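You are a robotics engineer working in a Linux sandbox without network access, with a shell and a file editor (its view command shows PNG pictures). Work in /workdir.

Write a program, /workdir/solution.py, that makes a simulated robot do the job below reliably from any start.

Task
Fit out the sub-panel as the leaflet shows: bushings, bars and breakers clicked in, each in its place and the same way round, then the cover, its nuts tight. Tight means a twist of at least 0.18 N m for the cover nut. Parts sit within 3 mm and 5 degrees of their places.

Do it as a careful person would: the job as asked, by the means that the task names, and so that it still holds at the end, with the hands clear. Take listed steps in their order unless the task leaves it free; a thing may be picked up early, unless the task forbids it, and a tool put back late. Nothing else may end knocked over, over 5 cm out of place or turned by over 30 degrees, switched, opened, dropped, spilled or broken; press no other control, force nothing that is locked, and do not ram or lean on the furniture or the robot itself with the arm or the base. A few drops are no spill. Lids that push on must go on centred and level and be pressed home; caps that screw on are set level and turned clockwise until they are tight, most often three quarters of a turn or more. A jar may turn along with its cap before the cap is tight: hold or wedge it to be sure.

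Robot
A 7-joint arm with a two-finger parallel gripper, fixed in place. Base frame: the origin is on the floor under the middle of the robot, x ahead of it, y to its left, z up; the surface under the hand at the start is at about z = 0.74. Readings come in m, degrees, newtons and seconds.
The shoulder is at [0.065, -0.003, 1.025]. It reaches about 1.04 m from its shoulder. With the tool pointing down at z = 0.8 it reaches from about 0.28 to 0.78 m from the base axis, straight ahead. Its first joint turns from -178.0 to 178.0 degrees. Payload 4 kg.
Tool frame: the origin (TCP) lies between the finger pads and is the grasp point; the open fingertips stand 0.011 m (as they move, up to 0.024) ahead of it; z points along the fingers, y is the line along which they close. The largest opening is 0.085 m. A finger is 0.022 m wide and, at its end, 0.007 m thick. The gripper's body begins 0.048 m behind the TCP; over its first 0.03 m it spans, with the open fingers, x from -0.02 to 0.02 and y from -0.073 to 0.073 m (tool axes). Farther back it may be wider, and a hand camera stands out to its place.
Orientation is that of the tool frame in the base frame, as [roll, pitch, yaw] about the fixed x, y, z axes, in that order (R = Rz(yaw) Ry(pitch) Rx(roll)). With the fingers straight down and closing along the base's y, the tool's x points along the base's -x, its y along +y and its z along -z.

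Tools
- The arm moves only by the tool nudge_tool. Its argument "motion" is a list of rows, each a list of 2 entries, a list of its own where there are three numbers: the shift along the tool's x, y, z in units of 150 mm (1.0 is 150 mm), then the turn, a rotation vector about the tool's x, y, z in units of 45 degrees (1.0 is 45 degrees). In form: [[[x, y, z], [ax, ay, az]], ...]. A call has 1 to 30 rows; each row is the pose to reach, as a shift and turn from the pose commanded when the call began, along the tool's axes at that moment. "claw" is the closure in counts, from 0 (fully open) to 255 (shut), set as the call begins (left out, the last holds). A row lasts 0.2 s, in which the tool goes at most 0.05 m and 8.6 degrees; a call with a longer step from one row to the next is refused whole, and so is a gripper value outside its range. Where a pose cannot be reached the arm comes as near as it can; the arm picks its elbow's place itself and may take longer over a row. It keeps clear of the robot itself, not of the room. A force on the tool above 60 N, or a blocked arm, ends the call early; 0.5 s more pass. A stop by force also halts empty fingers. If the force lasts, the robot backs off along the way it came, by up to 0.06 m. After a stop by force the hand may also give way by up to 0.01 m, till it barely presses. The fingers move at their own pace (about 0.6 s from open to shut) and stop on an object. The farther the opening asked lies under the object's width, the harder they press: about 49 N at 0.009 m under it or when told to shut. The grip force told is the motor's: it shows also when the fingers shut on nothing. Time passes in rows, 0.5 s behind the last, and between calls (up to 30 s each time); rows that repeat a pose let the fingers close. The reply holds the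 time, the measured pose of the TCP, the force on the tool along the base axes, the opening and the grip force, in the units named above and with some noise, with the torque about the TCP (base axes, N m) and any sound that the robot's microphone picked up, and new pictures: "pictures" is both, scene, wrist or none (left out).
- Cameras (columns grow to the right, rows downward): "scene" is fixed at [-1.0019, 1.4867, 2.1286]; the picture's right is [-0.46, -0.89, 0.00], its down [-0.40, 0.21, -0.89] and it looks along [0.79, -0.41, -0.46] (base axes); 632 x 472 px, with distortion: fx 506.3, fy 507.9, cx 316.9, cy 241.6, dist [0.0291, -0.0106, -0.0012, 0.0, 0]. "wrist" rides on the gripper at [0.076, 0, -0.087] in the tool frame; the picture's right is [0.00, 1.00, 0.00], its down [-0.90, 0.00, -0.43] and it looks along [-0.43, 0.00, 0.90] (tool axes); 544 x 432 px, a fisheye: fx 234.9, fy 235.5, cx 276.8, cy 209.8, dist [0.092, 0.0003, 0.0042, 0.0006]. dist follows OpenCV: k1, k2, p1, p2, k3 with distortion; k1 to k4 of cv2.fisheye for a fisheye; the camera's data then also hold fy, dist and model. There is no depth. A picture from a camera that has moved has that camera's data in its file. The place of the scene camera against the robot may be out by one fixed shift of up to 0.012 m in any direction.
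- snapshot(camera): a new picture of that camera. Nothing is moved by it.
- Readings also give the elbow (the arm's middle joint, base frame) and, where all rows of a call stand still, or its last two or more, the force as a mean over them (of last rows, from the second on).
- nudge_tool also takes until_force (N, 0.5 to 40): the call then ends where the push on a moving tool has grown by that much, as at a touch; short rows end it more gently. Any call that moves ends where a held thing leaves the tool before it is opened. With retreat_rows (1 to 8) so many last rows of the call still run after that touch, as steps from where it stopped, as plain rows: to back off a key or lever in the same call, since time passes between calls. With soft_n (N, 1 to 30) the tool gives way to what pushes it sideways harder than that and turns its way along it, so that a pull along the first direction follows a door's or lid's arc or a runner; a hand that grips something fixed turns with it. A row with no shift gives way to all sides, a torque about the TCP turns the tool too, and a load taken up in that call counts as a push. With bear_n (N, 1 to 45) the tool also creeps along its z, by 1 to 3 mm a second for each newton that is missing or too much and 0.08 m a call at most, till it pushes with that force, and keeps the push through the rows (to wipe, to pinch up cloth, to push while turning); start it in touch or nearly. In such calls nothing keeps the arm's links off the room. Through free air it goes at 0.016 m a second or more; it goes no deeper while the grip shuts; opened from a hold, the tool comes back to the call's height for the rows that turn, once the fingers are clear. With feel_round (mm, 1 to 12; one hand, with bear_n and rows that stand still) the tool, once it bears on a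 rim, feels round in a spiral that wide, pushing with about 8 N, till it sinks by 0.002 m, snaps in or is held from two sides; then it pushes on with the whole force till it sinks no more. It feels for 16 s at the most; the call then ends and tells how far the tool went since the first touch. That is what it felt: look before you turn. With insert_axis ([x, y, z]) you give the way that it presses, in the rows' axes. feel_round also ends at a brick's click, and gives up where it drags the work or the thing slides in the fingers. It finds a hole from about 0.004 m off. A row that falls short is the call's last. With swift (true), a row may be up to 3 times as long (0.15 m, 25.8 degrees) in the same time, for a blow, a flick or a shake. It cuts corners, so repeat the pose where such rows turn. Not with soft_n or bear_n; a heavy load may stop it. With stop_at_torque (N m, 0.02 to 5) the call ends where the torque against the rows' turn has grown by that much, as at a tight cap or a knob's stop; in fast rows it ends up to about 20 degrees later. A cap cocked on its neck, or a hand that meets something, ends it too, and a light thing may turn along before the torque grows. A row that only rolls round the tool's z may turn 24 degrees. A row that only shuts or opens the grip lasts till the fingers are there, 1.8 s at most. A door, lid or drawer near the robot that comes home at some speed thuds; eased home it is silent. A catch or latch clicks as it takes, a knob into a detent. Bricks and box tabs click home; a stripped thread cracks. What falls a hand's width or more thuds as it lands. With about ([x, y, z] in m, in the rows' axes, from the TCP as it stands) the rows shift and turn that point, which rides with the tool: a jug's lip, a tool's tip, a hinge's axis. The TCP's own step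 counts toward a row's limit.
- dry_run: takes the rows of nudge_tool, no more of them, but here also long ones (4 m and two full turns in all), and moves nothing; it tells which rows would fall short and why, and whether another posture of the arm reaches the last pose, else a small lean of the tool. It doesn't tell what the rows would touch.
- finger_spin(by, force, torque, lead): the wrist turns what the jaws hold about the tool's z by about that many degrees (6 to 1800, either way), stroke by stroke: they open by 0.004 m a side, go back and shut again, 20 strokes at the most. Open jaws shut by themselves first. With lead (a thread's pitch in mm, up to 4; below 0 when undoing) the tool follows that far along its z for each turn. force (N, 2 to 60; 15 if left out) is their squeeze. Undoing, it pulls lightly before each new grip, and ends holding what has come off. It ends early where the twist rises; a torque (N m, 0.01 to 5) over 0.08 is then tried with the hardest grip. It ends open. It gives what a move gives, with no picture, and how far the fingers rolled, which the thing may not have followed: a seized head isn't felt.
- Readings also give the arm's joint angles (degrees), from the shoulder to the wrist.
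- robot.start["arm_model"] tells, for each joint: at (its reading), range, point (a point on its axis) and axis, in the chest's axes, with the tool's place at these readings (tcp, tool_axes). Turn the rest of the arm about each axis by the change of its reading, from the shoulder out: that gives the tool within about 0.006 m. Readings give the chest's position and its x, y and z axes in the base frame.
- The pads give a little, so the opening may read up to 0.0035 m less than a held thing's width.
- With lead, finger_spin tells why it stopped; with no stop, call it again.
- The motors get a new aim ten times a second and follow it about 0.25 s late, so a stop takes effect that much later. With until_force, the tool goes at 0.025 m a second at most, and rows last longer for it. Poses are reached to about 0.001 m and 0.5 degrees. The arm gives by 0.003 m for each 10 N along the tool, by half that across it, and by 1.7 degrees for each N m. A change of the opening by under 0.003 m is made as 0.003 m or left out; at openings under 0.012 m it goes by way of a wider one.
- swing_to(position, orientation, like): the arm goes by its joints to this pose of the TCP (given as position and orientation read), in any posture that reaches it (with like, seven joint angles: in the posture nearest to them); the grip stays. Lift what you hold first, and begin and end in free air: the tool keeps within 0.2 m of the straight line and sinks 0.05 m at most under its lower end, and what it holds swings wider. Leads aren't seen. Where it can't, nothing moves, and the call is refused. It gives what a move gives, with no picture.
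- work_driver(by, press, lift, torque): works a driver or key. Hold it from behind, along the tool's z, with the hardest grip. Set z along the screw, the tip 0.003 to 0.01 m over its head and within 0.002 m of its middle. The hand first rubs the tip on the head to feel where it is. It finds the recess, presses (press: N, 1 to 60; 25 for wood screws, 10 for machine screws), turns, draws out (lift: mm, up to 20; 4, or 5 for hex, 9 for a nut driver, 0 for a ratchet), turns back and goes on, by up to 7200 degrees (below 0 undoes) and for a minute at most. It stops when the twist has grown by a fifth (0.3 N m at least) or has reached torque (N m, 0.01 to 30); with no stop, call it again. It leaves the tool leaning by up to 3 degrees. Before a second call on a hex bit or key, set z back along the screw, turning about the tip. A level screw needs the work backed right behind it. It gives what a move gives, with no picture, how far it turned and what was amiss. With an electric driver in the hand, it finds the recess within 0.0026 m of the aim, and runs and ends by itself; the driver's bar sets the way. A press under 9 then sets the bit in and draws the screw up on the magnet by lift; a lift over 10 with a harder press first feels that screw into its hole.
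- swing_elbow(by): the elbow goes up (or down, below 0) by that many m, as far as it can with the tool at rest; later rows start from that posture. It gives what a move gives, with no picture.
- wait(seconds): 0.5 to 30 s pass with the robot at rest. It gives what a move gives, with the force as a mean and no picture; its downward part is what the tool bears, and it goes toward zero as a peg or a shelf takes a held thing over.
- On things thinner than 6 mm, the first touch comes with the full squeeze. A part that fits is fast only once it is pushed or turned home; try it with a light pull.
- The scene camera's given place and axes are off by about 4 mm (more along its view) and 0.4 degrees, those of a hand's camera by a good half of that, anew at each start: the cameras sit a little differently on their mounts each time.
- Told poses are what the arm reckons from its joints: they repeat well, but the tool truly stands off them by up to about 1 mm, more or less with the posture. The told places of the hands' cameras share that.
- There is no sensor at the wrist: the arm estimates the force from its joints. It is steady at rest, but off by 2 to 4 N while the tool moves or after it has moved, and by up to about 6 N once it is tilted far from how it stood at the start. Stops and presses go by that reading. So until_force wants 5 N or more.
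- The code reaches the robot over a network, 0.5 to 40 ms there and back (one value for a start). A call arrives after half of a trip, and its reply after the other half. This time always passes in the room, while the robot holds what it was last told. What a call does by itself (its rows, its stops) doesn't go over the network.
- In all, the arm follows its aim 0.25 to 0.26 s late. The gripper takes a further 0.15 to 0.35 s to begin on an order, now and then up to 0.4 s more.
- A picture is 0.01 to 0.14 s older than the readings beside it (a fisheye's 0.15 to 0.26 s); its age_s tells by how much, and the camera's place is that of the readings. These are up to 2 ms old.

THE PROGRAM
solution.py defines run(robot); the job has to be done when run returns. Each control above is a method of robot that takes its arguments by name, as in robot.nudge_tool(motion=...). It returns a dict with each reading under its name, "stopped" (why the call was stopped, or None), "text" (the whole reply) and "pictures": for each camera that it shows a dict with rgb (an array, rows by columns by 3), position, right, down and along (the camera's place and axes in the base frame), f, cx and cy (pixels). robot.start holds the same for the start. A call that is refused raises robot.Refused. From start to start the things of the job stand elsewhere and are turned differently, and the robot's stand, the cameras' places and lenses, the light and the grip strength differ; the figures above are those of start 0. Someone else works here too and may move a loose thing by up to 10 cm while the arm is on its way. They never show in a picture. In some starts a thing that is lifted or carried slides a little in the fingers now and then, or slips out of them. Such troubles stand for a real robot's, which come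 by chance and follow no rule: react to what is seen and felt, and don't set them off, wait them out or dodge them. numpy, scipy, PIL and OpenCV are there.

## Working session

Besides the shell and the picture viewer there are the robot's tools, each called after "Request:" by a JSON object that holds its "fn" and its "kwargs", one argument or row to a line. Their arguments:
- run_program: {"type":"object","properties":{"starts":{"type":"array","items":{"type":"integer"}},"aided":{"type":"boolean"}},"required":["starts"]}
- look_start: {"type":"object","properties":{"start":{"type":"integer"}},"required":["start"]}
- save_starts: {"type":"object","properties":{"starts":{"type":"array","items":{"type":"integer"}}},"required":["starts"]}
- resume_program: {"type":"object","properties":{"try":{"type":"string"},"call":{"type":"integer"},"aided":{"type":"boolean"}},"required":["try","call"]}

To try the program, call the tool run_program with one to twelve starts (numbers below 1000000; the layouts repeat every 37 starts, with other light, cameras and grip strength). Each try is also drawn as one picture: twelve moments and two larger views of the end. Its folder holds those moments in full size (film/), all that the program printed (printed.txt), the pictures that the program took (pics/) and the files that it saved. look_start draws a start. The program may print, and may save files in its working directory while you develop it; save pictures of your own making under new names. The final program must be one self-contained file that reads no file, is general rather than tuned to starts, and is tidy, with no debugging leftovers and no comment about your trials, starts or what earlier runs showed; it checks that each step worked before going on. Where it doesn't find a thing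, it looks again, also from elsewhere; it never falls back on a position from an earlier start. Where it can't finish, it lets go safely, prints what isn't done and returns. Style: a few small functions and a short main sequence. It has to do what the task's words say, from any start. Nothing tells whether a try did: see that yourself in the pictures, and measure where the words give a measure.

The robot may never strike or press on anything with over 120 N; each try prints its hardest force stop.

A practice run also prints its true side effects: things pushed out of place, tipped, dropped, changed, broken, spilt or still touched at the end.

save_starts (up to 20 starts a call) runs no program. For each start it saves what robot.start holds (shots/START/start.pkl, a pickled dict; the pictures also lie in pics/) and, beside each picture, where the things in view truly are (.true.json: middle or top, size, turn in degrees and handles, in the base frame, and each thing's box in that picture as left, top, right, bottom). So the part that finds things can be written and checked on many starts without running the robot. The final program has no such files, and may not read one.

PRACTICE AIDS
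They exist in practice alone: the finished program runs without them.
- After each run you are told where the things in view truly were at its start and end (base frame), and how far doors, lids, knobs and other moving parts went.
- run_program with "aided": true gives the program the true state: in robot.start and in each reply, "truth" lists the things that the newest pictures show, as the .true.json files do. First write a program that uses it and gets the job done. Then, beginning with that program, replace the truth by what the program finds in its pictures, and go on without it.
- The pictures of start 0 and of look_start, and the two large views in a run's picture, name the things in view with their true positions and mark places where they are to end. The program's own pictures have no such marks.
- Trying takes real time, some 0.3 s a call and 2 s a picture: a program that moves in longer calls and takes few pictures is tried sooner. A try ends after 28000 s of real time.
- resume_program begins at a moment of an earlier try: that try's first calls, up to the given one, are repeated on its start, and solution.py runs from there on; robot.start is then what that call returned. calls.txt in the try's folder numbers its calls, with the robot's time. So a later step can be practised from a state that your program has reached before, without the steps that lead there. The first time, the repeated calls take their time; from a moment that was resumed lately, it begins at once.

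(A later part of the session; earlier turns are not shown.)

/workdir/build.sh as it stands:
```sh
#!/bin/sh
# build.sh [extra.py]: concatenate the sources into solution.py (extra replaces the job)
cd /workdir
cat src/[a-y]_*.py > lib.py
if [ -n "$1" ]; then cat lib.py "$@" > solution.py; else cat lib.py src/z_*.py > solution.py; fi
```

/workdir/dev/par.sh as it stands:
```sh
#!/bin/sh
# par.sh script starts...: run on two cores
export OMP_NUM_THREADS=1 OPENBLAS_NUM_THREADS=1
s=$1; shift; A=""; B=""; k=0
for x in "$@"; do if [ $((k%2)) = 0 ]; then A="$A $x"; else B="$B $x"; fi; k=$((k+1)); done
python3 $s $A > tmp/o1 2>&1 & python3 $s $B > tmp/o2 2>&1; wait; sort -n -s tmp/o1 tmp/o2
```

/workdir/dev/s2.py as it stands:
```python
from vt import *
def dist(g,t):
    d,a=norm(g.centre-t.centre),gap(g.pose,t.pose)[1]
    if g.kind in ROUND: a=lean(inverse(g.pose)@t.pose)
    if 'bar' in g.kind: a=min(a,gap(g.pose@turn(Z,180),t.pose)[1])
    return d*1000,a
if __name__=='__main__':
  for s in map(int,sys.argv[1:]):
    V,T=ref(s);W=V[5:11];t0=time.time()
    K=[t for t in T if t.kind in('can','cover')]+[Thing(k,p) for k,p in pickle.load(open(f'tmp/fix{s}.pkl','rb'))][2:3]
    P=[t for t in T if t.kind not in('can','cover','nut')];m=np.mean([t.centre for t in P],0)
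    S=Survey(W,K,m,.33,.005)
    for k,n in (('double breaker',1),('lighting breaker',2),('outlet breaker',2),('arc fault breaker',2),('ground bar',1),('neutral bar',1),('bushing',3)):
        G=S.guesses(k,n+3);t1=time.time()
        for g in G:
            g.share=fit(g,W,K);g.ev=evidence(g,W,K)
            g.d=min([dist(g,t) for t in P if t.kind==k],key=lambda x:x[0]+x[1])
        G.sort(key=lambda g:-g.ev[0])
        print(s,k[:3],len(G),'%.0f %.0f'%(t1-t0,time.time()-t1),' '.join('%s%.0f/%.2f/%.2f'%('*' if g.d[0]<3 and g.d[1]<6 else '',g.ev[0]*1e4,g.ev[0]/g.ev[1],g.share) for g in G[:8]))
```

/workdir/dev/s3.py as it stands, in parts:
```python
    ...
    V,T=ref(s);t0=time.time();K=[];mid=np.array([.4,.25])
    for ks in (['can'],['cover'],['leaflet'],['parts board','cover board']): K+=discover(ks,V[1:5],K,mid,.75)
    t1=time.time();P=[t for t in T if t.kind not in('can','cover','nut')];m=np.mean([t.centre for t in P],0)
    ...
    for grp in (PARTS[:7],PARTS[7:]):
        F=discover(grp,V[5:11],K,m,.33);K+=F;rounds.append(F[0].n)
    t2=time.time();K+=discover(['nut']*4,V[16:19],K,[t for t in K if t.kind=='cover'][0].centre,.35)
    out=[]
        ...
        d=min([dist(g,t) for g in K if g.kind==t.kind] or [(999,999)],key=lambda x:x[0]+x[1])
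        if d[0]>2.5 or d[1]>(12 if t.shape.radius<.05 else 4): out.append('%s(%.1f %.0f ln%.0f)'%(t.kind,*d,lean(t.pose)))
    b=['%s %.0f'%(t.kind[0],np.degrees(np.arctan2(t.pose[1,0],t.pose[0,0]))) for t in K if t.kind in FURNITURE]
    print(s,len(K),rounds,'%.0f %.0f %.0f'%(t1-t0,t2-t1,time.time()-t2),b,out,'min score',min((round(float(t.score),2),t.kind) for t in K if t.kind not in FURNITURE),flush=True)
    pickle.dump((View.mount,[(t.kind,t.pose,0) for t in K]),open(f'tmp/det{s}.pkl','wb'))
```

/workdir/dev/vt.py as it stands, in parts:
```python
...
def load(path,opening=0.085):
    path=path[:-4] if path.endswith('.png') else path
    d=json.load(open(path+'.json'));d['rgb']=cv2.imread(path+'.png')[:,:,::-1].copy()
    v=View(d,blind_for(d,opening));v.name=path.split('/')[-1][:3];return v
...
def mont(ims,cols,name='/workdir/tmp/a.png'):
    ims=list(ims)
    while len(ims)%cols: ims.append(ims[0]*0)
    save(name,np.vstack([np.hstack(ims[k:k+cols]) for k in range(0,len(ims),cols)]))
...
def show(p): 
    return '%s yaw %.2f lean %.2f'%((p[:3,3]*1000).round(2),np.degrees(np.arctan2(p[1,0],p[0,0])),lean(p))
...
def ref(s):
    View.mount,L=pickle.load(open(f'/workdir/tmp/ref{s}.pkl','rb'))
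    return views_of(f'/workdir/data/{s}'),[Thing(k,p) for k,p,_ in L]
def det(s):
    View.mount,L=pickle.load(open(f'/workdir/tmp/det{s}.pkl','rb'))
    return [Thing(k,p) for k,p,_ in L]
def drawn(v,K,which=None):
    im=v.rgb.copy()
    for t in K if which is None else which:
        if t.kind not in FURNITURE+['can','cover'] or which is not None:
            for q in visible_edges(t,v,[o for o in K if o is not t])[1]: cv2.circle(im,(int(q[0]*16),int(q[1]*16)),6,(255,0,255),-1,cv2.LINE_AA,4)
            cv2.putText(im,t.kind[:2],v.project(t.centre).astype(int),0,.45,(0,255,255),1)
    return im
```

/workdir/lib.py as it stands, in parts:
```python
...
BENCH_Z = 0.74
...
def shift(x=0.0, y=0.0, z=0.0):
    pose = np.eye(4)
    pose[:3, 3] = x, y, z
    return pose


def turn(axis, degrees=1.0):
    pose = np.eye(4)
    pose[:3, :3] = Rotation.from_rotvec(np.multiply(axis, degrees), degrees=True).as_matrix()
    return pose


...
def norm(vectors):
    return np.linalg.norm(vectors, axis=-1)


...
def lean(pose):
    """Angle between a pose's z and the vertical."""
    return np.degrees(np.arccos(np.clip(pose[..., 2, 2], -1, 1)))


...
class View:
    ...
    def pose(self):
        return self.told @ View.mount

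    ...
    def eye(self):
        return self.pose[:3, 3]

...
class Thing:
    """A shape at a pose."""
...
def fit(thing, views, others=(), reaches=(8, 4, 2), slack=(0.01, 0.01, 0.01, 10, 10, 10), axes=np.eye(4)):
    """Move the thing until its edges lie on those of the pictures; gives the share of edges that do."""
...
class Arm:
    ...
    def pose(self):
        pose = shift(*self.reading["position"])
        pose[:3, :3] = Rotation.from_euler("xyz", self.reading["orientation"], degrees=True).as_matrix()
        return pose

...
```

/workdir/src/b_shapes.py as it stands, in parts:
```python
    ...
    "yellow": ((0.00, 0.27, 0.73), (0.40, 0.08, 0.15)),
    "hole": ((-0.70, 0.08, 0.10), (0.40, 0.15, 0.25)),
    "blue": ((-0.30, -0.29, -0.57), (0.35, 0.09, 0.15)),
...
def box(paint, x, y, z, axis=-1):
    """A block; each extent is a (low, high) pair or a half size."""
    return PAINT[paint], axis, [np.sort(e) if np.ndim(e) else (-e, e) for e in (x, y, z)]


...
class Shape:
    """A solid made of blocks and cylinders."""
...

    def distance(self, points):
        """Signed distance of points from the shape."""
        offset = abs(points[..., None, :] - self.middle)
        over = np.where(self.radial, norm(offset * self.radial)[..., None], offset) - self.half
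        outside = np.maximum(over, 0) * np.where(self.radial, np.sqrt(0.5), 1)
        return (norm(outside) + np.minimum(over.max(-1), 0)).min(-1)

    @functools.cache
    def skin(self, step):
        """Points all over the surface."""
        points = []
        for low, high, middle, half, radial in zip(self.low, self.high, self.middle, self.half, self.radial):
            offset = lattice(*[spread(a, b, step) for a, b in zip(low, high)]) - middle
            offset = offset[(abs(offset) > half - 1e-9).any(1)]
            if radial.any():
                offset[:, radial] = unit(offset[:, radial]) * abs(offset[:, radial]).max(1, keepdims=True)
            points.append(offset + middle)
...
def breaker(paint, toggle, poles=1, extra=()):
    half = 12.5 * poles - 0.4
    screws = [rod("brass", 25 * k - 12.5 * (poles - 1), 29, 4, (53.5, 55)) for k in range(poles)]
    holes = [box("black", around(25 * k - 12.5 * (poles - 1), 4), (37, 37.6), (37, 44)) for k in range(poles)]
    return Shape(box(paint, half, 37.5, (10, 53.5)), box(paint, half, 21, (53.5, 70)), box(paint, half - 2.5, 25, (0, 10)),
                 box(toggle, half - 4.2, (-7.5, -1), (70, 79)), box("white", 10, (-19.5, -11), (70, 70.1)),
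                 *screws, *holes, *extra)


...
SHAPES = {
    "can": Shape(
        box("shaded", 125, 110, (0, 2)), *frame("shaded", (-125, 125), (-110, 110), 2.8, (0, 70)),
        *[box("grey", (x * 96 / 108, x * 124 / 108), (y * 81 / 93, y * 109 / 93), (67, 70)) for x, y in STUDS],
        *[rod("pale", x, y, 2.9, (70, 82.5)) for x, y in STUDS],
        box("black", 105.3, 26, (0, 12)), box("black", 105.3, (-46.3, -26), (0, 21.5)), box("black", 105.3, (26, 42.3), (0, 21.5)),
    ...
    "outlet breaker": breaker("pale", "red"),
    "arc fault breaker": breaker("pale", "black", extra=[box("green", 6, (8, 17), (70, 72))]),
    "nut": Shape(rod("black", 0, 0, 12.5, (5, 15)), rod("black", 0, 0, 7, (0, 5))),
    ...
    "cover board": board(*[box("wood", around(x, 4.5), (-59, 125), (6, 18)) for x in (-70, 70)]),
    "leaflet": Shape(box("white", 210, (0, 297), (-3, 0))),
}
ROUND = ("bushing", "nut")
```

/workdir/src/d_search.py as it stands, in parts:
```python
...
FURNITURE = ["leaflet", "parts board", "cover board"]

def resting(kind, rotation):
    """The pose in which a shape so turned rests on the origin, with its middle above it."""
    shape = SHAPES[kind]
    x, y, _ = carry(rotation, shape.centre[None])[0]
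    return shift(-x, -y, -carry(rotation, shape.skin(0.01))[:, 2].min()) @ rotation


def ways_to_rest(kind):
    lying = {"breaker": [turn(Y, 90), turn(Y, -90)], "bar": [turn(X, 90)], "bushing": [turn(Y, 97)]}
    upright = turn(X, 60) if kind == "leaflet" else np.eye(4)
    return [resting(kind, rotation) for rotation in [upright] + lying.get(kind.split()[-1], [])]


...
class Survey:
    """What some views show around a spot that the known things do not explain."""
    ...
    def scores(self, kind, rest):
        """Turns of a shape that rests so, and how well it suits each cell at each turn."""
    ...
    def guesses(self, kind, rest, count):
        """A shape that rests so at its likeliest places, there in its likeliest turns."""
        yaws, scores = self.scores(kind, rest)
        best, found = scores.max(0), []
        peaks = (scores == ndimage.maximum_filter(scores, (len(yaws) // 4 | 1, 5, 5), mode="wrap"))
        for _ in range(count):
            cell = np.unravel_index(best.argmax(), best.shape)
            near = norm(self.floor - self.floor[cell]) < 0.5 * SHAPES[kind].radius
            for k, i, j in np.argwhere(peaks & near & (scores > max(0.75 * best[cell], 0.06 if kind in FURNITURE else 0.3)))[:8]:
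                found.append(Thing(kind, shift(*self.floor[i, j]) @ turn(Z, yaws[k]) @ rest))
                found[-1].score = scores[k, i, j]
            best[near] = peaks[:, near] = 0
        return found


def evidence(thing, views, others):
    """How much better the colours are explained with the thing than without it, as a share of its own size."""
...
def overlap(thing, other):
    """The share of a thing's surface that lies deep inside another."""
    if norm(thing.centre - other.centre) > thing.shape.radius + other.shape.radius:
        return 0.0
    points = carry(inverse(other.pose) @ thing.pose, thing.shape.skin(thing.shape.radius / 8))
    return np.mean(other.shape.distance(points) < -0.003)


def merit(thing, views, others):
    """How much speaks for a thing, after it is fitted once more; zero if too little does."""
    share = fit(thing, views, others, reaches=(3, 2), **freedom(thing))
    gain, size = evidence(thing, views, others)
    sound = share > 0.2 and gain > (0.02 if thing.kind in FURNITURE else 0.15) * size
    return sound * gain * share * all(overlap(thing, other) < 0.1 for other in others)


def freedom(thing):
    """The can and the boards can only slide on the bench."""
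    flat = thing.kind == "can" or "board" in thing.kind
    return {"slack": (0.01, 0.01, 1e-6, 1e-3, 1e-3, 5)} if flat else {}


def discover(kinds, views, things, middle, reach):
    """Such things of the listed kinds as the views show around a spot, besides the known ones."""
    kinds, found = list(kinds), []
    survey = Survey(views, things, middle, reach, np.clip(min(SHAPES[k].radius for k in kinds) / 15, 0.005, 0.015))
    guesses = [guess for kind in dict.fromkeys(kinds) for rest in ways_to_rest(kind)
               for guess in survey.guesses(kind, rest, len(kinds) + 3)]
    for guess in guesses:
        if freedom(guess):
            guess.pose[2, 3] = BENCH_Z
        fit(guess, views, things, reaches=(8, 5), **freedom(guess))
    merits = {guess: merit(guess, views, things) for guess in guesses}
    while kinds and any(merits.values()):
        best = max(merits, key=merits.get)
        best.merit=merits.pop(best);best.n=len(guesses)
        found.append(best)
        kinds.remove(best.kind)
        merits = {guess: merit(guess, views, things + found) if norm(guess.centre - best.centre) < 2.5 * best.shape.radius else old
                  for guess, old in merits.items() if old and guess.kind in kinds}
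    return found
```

View /workdir/tmp/a.png

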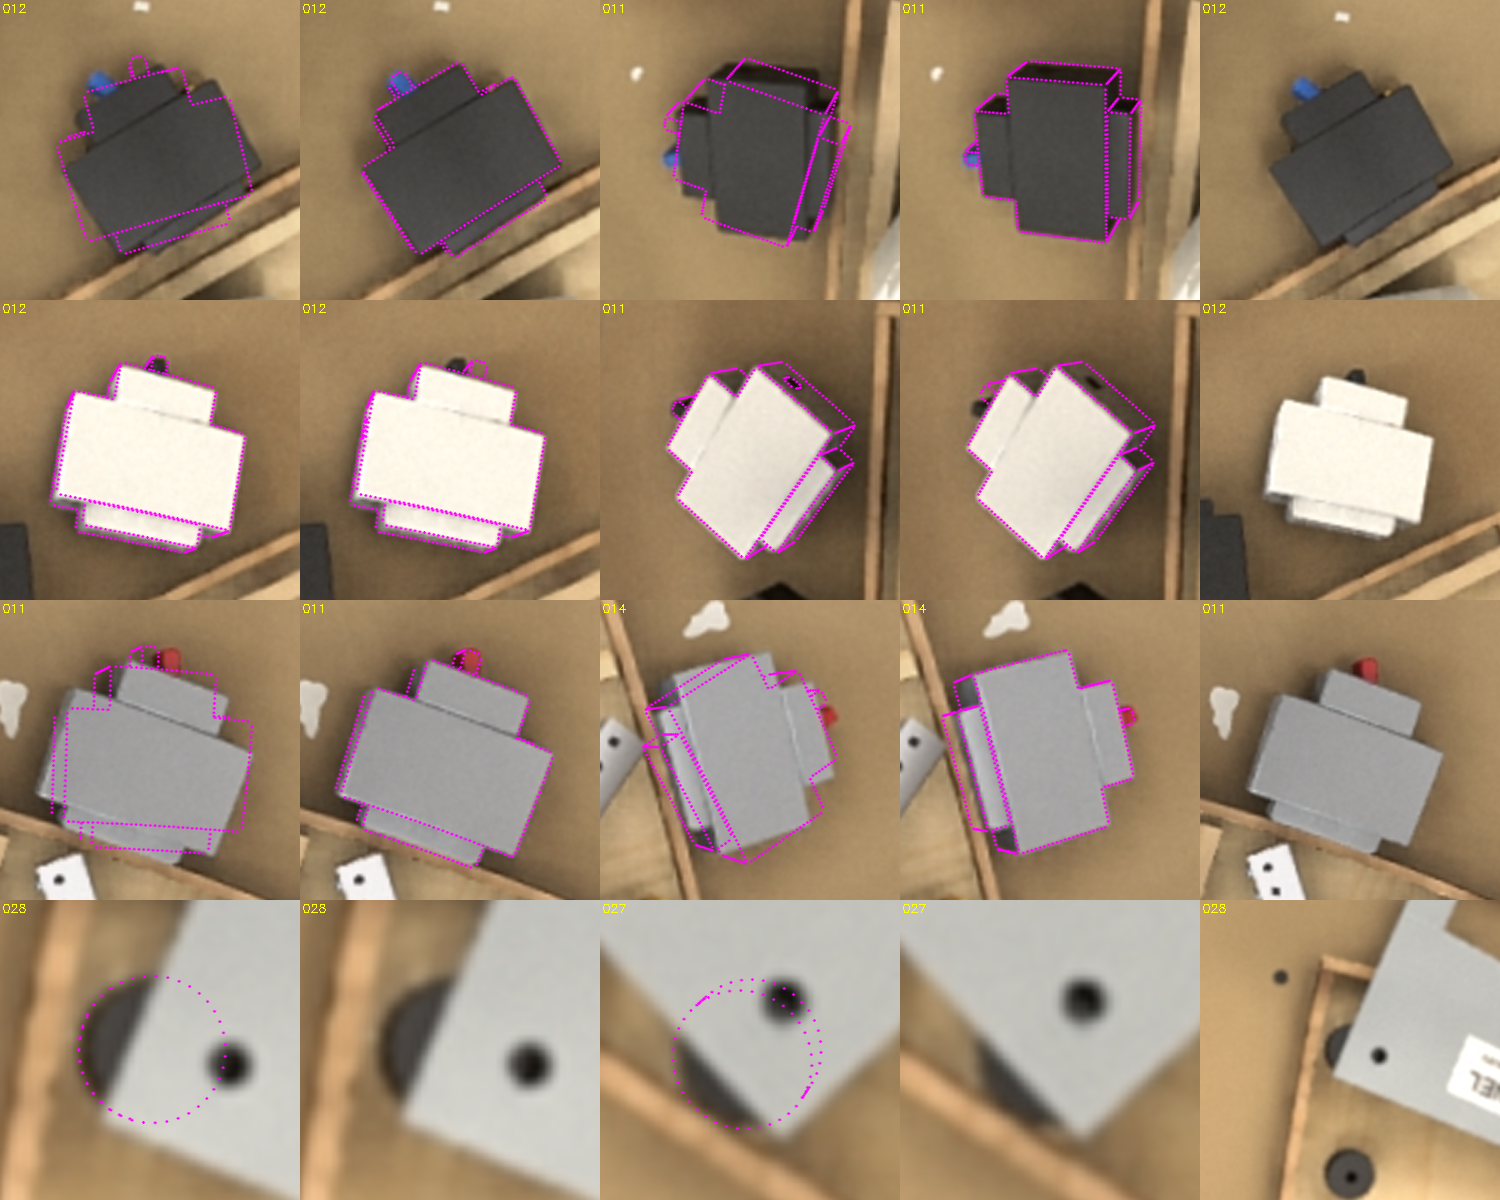

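```bash
cd /workdir && python3 - <<'E'
s=open('src/b_shapes.py').read()
s=s.replace('"hole": ((-0.70, 0.08, 0.10), (0.40, 0.15, 0.25))','"dark": ((-0.85, 0.04, 0.05), (0.35, 0.08, 0.12))').replace('"hole"','"dark"').replace('breaker("pale", "black"','breaker("pale", "dark"')
s=s.replace('''holes = [box("black"''','''holes = [box("dark"''')
open('src/b_shapes.py','w').write(s)
s=open('src/d_search.py').read()
a=s.index("def merit");b=s.index("def freedom")
s=s[:a]+'''def off_rest(thing):
    """By how many degrees a thing is tilted from the nearest way to rest."""
    up = thing.pose[2, :3]
    if thing.kind in ROUND:
        return min(abs(lean(thing.pose) - lean(rest)) for rest in ways_to_rest(thing.kind))
    up = up * (1, np.sign(up[1]), 1) if "bar" in thing.kind else up
    return min(np.degrees(np.arccos(min(up @ rest[2, :3], 1))) for rest in ways_to_rest(thing.kind))


def merit(thing, views, others):
    """How much speaks for a thing, after it is fitted once more; zero if too little does."""
    share = fit(thing, views, others, reaches=(3, 2), **freedom(thing))
    gain, size = evidence(thing, views, others)
    gain = size if thing.kind in FURNITURE else gain
    sound = share > 0.2 and gain > 0.15 * size and off_rest(thing) < (40 if thing.kind in ROUND else 25)
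    return gain * share if sound and all(overlap(thing, other) < 0.1 for other in others) else 0


'''+s[b:]
s=s.replace("def ways_to_rest","@functools.cache\ndef ways_to_rest")
open('src/d_search.py','w').write(s)
s=open('dev/s3.py').read()
s=s.replace(",['parts board','cover board']): K",",): K").replace("    t2=time.time();","    t2=time.time();K+=discover(['parts board'],V[1:11],K,m,.33);K+=discover(['cover board'],V[1:5],K,K[1].centre,.4);")
open('dev/s3.py','w').write(s)
E
./build.sh dev/exlib.py; dev/par.sh dev/s3.py $(seq 0 24) | cut -c1-200 | sed 's/min score.*//'
```

```text
0 21 [137, 32] 6 25 3 ['l -57', 'p -45', 'c -45'] ['nut(3.1 7 ln3)', 'nut(2.7 13 ln4)'] 
1 21 [123, 33] 9 28 2 ['l -98', 'p -90', 'c -80'] [] 
2 21 [126, 32] 6 28 3 ['l -38', 'p -45', 'c -45'] [] 
3 21 [164, 30] 6 29 6 ['l -51', 'p -45', 'c -46'] ['nut(4.4 37 ln32)', 'arc fault breaker(0.1 180 ln89)'] 
4 21 [156, 26] 7 28 3 ['l -43', 'p -45', 'c -45'] [] 
5 21 [119, 34] 6 23 3 ['l -43', 'p -45', 'c -39'] [] 
6 21 [145, 33] 8 28 3 ['l -87', 'p -90', 'c -90'] ['outlet breaker(3.0 17 ln91)'] 
7 21 [115, 33] 8 23 2 ['l -104', 'p -90', 'c -79'] ['neutral bar(363.4 109 ln1)'] 
8 21 [120, 31] 5 26 2 ['l -86', 'p -90', 'c -90'] [] 
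9 21 [98, 28] 5 25 2 ['l -58', 'p -45', 'c -43'] ['nut(2.5 2 ln3)', 'neutral bar(371.1 92 ln3)'] 
10 21 [88, 27] 6 20 3 ['l -50', 'p -45', 'c -48'] ['neutral bar(347.7 125 ln0)'] 
11 21 [128, 39] 6 23 2 ['l -96', 'p -91', 'c -90'] ['nut(2.6 2 ln3)'] 
12 21 [127, 39] 8 25 3 ['l -104', 'p -90', 'c -94'] [] 
13 21 [111, 29] 8 25 2 ['l -80', 'p -90', 'c -90'] [] 
14 21 [127, 32] 6 27 3 ['l -91', 'p -90', 'c -90'] [] 
15 21 [129, 32] 7 27 3 ['l -96', 'p -90', 'c -91'] [] 
16 21 [94, 31] 8 22 3 ['l -97', 'p -93', 'c -85'] [] 
17 21 [144, 32] 7 31 3 ['l -96', 'p -89', 'c -89'] ['neutral bar(323.0 100 ln7)', 'lighting breaker(0.8 173 ln95)'] 
18 21 [183, 32] 8 34 3 ['l -94', 'p -90', 'c -0'] ['lighting breaker(0.3 180 ln90)'] 
19 21 [131, 37] 7 28 3 ['l -99', 'p -90', 'c -96'] [] 
20 21 [144, 21] 7 27 3 ['l -78', 'p -91', 'c -86'] [] 
21 21 [98, 27] 7 22 2 ['l -83', 'p -90', 'c -90'] [] 
22 21 [111, 35] 9 23 5 ['l -95', 'p -90', 'c -90'] ['outlet breaker(156.5 1 ln1)', 'arc fault breaker(131.7 85 ln89)'] 
23 20 [135, 35] 5 27 3 ['l -41', 'p -45', 'c -39'] ['nut(62.1 15 ln8)'] 
24 21 [117, 32] 7 26 3 ['l -86', 'p -90', 'c -91'] [] 
```

```bash
cd /workdir && python3 - <<'E'
s=open('src/b_shapes.py').read()
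s=s.replace('''    "leaflet": Shape(box("white", 210, (0, 297), (-3, 0))),''','''    "leaflet": Shape(box("white", 210, (0, 297), (-3, 0)),
                     *[box("white", 208, (0.58 * z, 297 - 1.73 * z), (-z - 16, 16 - z)) for z in (19, 51, 83, 112)]),''')
s+='TWINS = ("lighting breaker", "outlet breaker", "arc fault breaker")\n'
open('src/b_shapes.py','w').write(s)
s=open('src/d_search.py').read()
s=s.replace("[turn(Y, 90), turn(Y, -90)]","[turn(Y, 90)]")
s=s.replace('''    up = up * (1, np.sign(up[1]), 1) if "bar" in thing.kind else up
    return min(np.degrees(np.arccos(min(up @ rest[2, :3], 1))) for rest in ways_to_rest(thing.kind))''','''    return min(np.degrees(np.arccos(min(abs(up) @ abs(rest[2, :3]), 1))) for rest in ways_to_rest(thing.kind))''')
a=s.index("def discover")
s=s[:a]+'''def identify(thing, views, others):
    """Among the kinds and ways round that have the same outline, take the one that the colours speak for."""
    flips = {"breaker": turn(Z, 180), "cover": turn(Z, 180), "bar": shift(z=0.0196) @ turn(X, 180)}
    if thing.kind.split()[-1] in flips:
        choices = [Thing(kind, pose) for kind in (TWINS if thing.kind in TWINS else [thing.kind])
                   for pose in (thing.pose, thing.pose @ flips[thing.kind.split()[-1]])]
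        best = max(choices, key=lambda choice: evidence(choice, views, others)[0])
        thing.ev=sorted([round(evidence(choice, views, others)[0]*1e4,1) for choice in choices])[::-1]
        thing.kind, thing.shape, thing.pose = best.kind, best.shape, best.pose


def discover(kinds, views, things, middle, reach):
    """Such things of the listed kinds as the views show around a spot, besides the known ones."""
    kinds, found = list(kinds), []
    survey = Survey(views, things, middle, reach, np.clip(min(SHAPES[k].radius for k in kinds) / 15, 0.005, 0.015))
    guesses = [guess for kind in dict.fromkeys(kinds) for rest in ways_to_rest(kind)
               for guess in survey.guesses(kind, rest, len(kinds) + 3)]
    for guess in guesses:
        if freedom(guess):
            guess.pose[2, 3] = BENCH_Z
        fit(guess, views, things, reaches=(8, 5), **freedom(guess))
    merits = {guess: merit(guess, views, things) for guess in guesses}
    while any(merits.values()):
        best = max(merits, key=merits.get)
        best.n=len(guesses)
        found.append(best)
        kinds.remove(next(kind for kind in kinds if akin(kind, best.kind)))
        merits = {guess: merit(guess, views, things + found) if norm(guess.centre - best.centre) < 2.5 * best.shape.radius else old
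                  for guess, old in merits.items() if old and guess is not best and any(akin(kind, guess.kind) for kind in kinds)}
    for thing in found:
        identify(thing, views, [other for other in things + found if other is not thing])
    return found
'''
s=s.replace("def resting",'''def akin(kind, other):
    return kind == other or (kind in TWINS and other in TWINS)


def resting''')
s=s.replace('''    upright = turn(X, 60) if kind == "leaflet" else np.eye(4)
    return [resting(kind, rotation) for rotation in [upright] + lying.get(kind.split()[-1], [])]''','''    if kind == "leaflet":
        return [shift(y=-0.074) @ turn(X, 60)]
    return [resting(kind, rotation) for rotation in [np.eye(4)] + lying.get(kind.split()[-1], [])]''')
open('src/d_search.py','w').write(s)
s=open('dev/s3.py').read()
s=s.replace("'min score',min((round(float(t.score),2),t.kind) for t in K if t.kind not in FURNITURE)","'margins',sorted((round(float(t.ev[0]-t.ev[1]),1),t.kind[:2],int(lean(t.pose))) for t in K if hasattr(t,'ev'))[:2]").replace("d[0]>2.5","d[0]>3.2").replace("(12 if","(15 if")
open('dev/s3.py','w').write(s)
E
./build.sh dev/exlib.py; dev/par.sh dev/s3.py $(seq 0 24) | cut -c1-220 | tr -d "'"
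```

```text
0 21 [92, 32] 6 20 3 [l -57, p -45, c -45] [] margins [(1.7, gr, 89), (2.8, ne, 87)]
1 21 [84, 34] 8 24 2 [l -98, p -90, c -80] [] margins [(2.8, ar, 95), (3.5, ou, 97)]
2 21 [74, 33] 6 23 3 [l -38, p -45, c -45] [] margins [(3.9, li, 90), (4.5, ne, 82)]
3 21 [104, 28] 6 24 7 [l -51, p -45, c -46] [nut(4.4 37 ln32)] margins [(0.4, ne, 1), (1.9, ar, 89)]
4 21 [110, 26] 7 24 3 [l -43, p -45, c -45] [] margins [(6.3, ou, 88), (6.5, ne, 87)]
5 21 [86, 31] 6 21 3 [l -43, p -45, c -39] [] margins [(1.0, ne, 1), (3.2, gr, 89)]
6 21 [95, 33] 8 21 3 [l -87, p -90, c -90] [outlet breaker(3.0 17 ln91)] margins [(4.8, ou, 89), (7.7, ne, 89)]
7 21 [79, 28] 8 19 2 [l -104, p -90, c -79] [] margins [(1.2, ne, 4), (3.4, ou, 97)]
8 21 [74, 31] 5 19 2 [l -87, p -90, c -90] [lighting breaker(11.3 174 ln90)] margins [(0.3, li, 90), (1.1, ne, 1)]
9 21 [68, 29] 5 21 2 [l -58, p -45, c -43] [] margins [(1.2, ne, 3), (3.8, gr, 89)]
10 21 [54, 28] 5 16 2 [l -50, p -45, c -48] [] margins [(0.7, ne, 0), (2.6, ou, 96)]
11 21 [89, 40] 6 18 2 [l -96, p -91, c -90] [] margins [(0.6, ne, 5), (2.6, ou, 97)]
12 21 [82, 37] 7 19 3 [l -104, p -90, c -94] [] margins [(4.2, ou, 89), (8.1, ne, 87)]
13 21 [72, 30] 8 19 2 [l -80, p -90, c -90] [] margins [(3.6, gr, 87), (4.5, ou, 89)]
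14 21 [81, 30] 5 18 3 [l -91, p -90, c -90] [outlet breaker(267.3 179 ln90)] margins [(0.2, ar, 95), (3.0, gr, 91)]
15 21 [79, 35] 7 23 3 [l -96, p -90, c -91] [] margins [(0.7, ne, 3), (4.8, li, 91)]
16 21 [66, 34] 7 17 3 [l -97, p -93, c -85] [] margins [(2.9, ne, 88), (3.8, gr, 77)]
17 21 [90, 32] 7 21 3 [l -96, p -89, c -89] [lighting breaker(0.8 173 ln95)] margins [(0.5, ne, 4), (2.5, gr, 87)]
18 21 [109, 33] 7 24 3 [l -95, p -90, c -0] [] margins [(0.7, ne, 2), (6.2, li, 90)]
19 21 [81, 32] 7 21 3 [l -99, p -90, c -96] [lighting breaker(263.1 110 ln1)] margins [(0.2, ne, 2), (0.5, ar, 8)]
20 21 [93, 21] 7 20 3 [l -78, p -91, c -86] [] margins [(6.8, ne, 86), (9.3, gr, 0)]
21 21 [66, 27] 7 16 2 [l -83, p -90, c -90] [] margins [(2.4, ne, 100), (2.5, ar, 88)]
22 21 [69, 33] 8 18 4 [l -95, p -90, c -90] [] margins [(2.7, ne, 85), (2.8, ar, 98)]
23 20 [88, 36] 5 22 3 [l -41, p -45, c -39] [nut(62.1 15 ln8), lighting breaker(11.9 175 ln90)] margins [(0.0, li, 91), (1.1, ne, 0)]
24 21 [81, 32] 7 20 3 [l -86, p -90, c -91] [] margins [(2.2, ne, 87), (2.6, ou, 97)]
```

```bash
cd /workdir && python3 - <<'E'
s=open('src/d_search.py').read()
s=s.replace('"breaker": [turn(Y, 90)]','"breaker": [turn(Y, 90), turn(Y, -90)]')
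s=s.replace('''    if thing.kind.split()[-1] in flips:''','''    if thing.kind.split()[-1] in flips and not ("bar" in thing.kind and lean(thing.pose) < 45):''')
open('src/d_search.py','w').write(s)
E
./build.sh dev/exlib.py; dev/par.sh dev/s3.py 8 14 19 23 18 3| cut -c1-220 | tr -d "'"; cat > dev/v5.py <<'E'
from vt import *
ims=[]
for s in map(int,sys.argv[1:]):
    V,T=ref(s);K=det(s);ims+=[drawn(V[i],K)[:330] for i in (5,7,8)]
mont(ims,3)
E
python3 dev/v5.py 14 19
```

```text
3 21 [156, 28] 6 32 6 [l -51, p -45, c -46] [nut(4.4 37 ln32)] margins [(1.9, ar, 89), (3.4, li, 81)]
8 21 [120, 31] 5 25 2 [l -87, p -90, c -90] [] margins [(1.8, li, 90), (2.7, gr, 90)]
14 21 [128, 30] 6 25 3 [l -91, p -90, c -90] [] margins [(3.0, gr, 91), (3.8, ou, 89)]
18 21 [172, 33] 7 31 3 [l -95, p -90, c -0] [] margins [(6.2, li, 90), (7.4, li, 88)]
19 21 [129, 32] 7 26 3 [l -99, p -90, c -96] [lighting breaker(263.1 110 ln1)] margins [(0.5, ar, 8), (4.6, ou, 88)]
23 20 [135, 35] 5 28 3 [l -41, p -45, c -39] [nut(62.1 15 ln8)] margins [(4.1, li, 89), (11.7, ou, 89)]
```

```bash
cd /workdir && cat > dev/v5.py <<'E'
from vt import *
V,T=ref(19);K=det(19);ims=[drawn(V[i],K)[:330] for i in (5,7,8)]
t=max([t for t in T if t.kind=='lighting breaker'],key=lambda t:min(norm(g.centre-t.centre) for g in K))
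O=[k for k in K if k.kind not in FURNITURE[1:]];print(fit(t,V[5:11],O,reaches=(3,2)),evidence(t,V[5:11],O))
for k in K:
    if k.kind in TWINS: O=[o for o in K if o is not k];print(k.kind,show(k.pose),round(fit(k,V[5:11],O,reaches=(3,2)),2),np.round(np.array(evidence(k,V[5:11],O))*1e4))
V,T=ref(18);K=det(18);ims+=[drawn(V[i],K,[k for k in K if k.kind=='cover board'])[:330] for i in (2,3,17)]
mont(ims,3)
E
python3 dev/v5.py
```

```text
0.43924802445086303 (np.float64(0.005034529466626422), np.float64(0.015071064148461879))
outlet breaker [ 710.86 -433.75  749.73] yaw -102.21 lean 88.35 0.48 [169. 306.]
arc fault breaker [ 715.36 -277.28  745.28] yaw -90.16 lean 0.79 0.57 [ 92. 169.]
lighting breaker [ 855.99 -292.91  750.08] yaw -40.89 lean 89.01 0.44 [122. 287.]
arc fault breaker [ 715.15 -120.91  746.22] yaw -89.75 lean 0.48 0.56 [ 91. 173.]
outlet breaker [ 715.18 -172.78  746.2 ] yaw -89.82 lean 0.46 0.51 [ 75. 173.]
arc fault breaker [ 997.25 -518.44  747.93] yaw -173.50 lean 8.76 0.25 [ 97. 154.]
```

View /workdir/tmp/a.png

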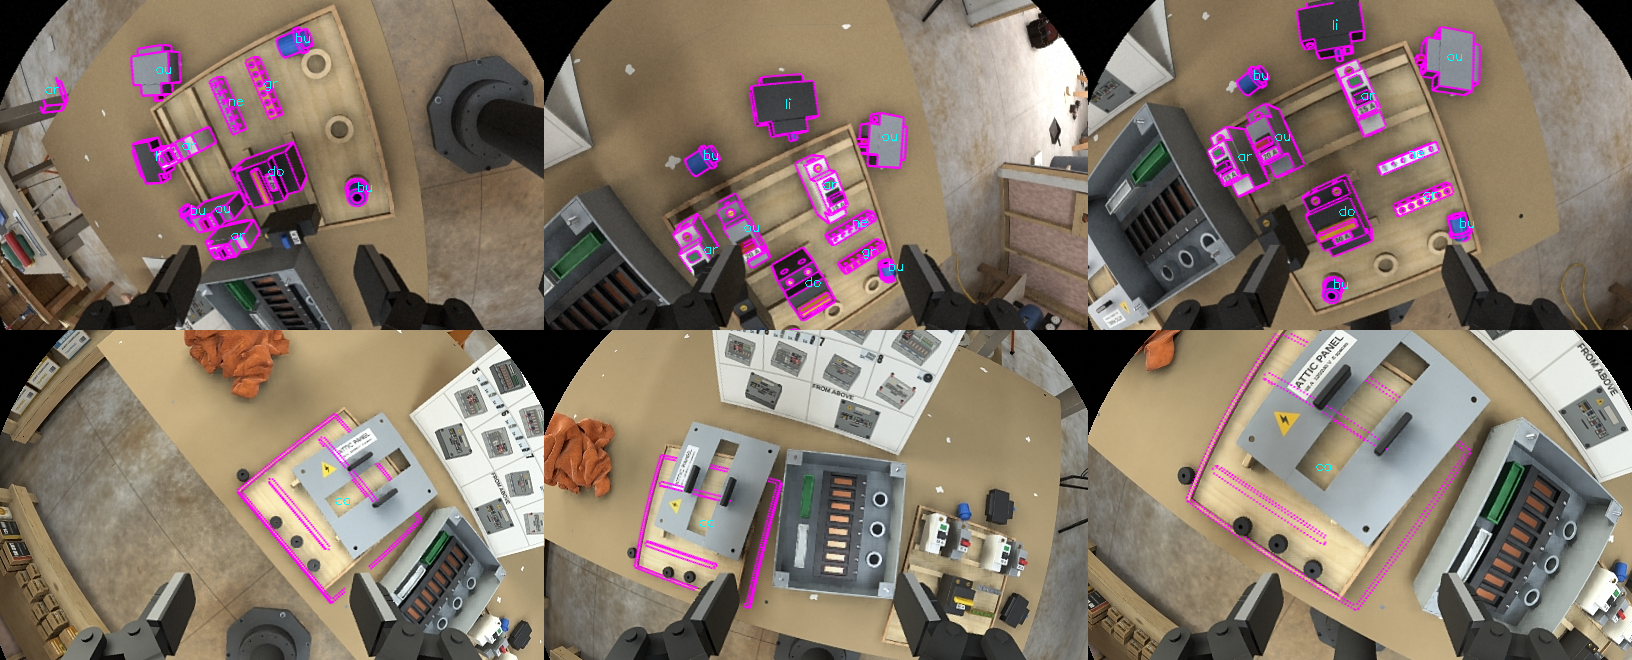

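```bash
cd /workdir && python3 - <<'E'
s=open('src/d_search.py').read()
s=s.replace("return gain * share if","return gain * share ** 2 if")
s=s.replace('''        best, found = scores.max(0), []''','''        best, found = scores.max(0) * (norm(self.floor[..., :2]) < (1.2 if kind == "leaflet" else 1.05)), []''')
s=s.replace("                found[-1].score = scores[k, i, j]\n","").replace("        best.n=len(guesses)\n","")
import re
s=re.sub(r"        thing\.ev=.*\n","",s)
open('src/d_search.py','w').write(s)
s=open('dev/s3.py').read()
s=s.replace(";rounds.append(F[0].n)","");s=s[:s.index(",'margins'")]+",flush=True)\n"+s[s.index("    pickle.dump"):]
open('dev/s3.py','w').write(s)
E
./build.sh dev/exlib.py
dev/par.sh dev/s3.py $(seq 0 24) | cut -c1-220 | tr -d "'" | paste - -
```

```text
0 21 [] 5 23 2 [l -57, p -45, c -45] []	1 21 [] 7 25 2 [l -98, p -90, c -80] []
2 21 [] 6 24 3 [l -38, p -45, c -45] []	3 21 [] 5 26 5 [l -51, p -45, c -46] [nut(4.4 37 ln32)]
4 21 [] 6 24 3 [l -43, p -45, c -45] []	5 21 [] 5 22 3 [l -43, p -45, c -39] []
6 21 [] 8 25 3 [l -87, p -90, c -90] [outlet breaker(3.0 17 ln91)]	7 21 [] 7 22 2 [l -104, p -90, c -79] []
8 21 [] 5 23 2 [l -87, p -90, c -90] []	9 21 [] 5 22 2 [l -58, p -45, c -43] []
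10 21 [] 5 19 3 [l -50, p -45, c -48] []	11 21 [] 5 22 2 [l -96, p -91, c -90] []
12 21 [] 7 24 3 [l -104, p -90, c -94] []	13 21 [] 7 23 2 [l -80, p -90, c -90] []
14 21 [] 5 24 3 [l -91, p -90, c -90] []	15 21 [] 6 24 2 [l -96, p -90, c -91] []
16 21 [] 7 21 3 [l -97, p -93, c -85] []	17 21 [] 7 27 2 [l -96, p -89, c -89] [lighting breaker(0.8 173 ln95)]
18 21 [] 7 30 3 [l -95, p -90, c -0] []	19 21 [] 7 25 3 [l -99, p -90, c -96] []
20 21 [] 6 25 3 [l -78, p -91, c -86] []	21 21 [] 7 19 2 [l -83, p -90, c -90] []
22 21 [] 8 22 4 [l -95, p -90, c -90] []	23 20 [] 5 26 3 [l -41, p -45, c -39] [nut(62.1 15 ln8)]
24 21 [] 7 26 3 [l -86, p -90, c -91] []	
```

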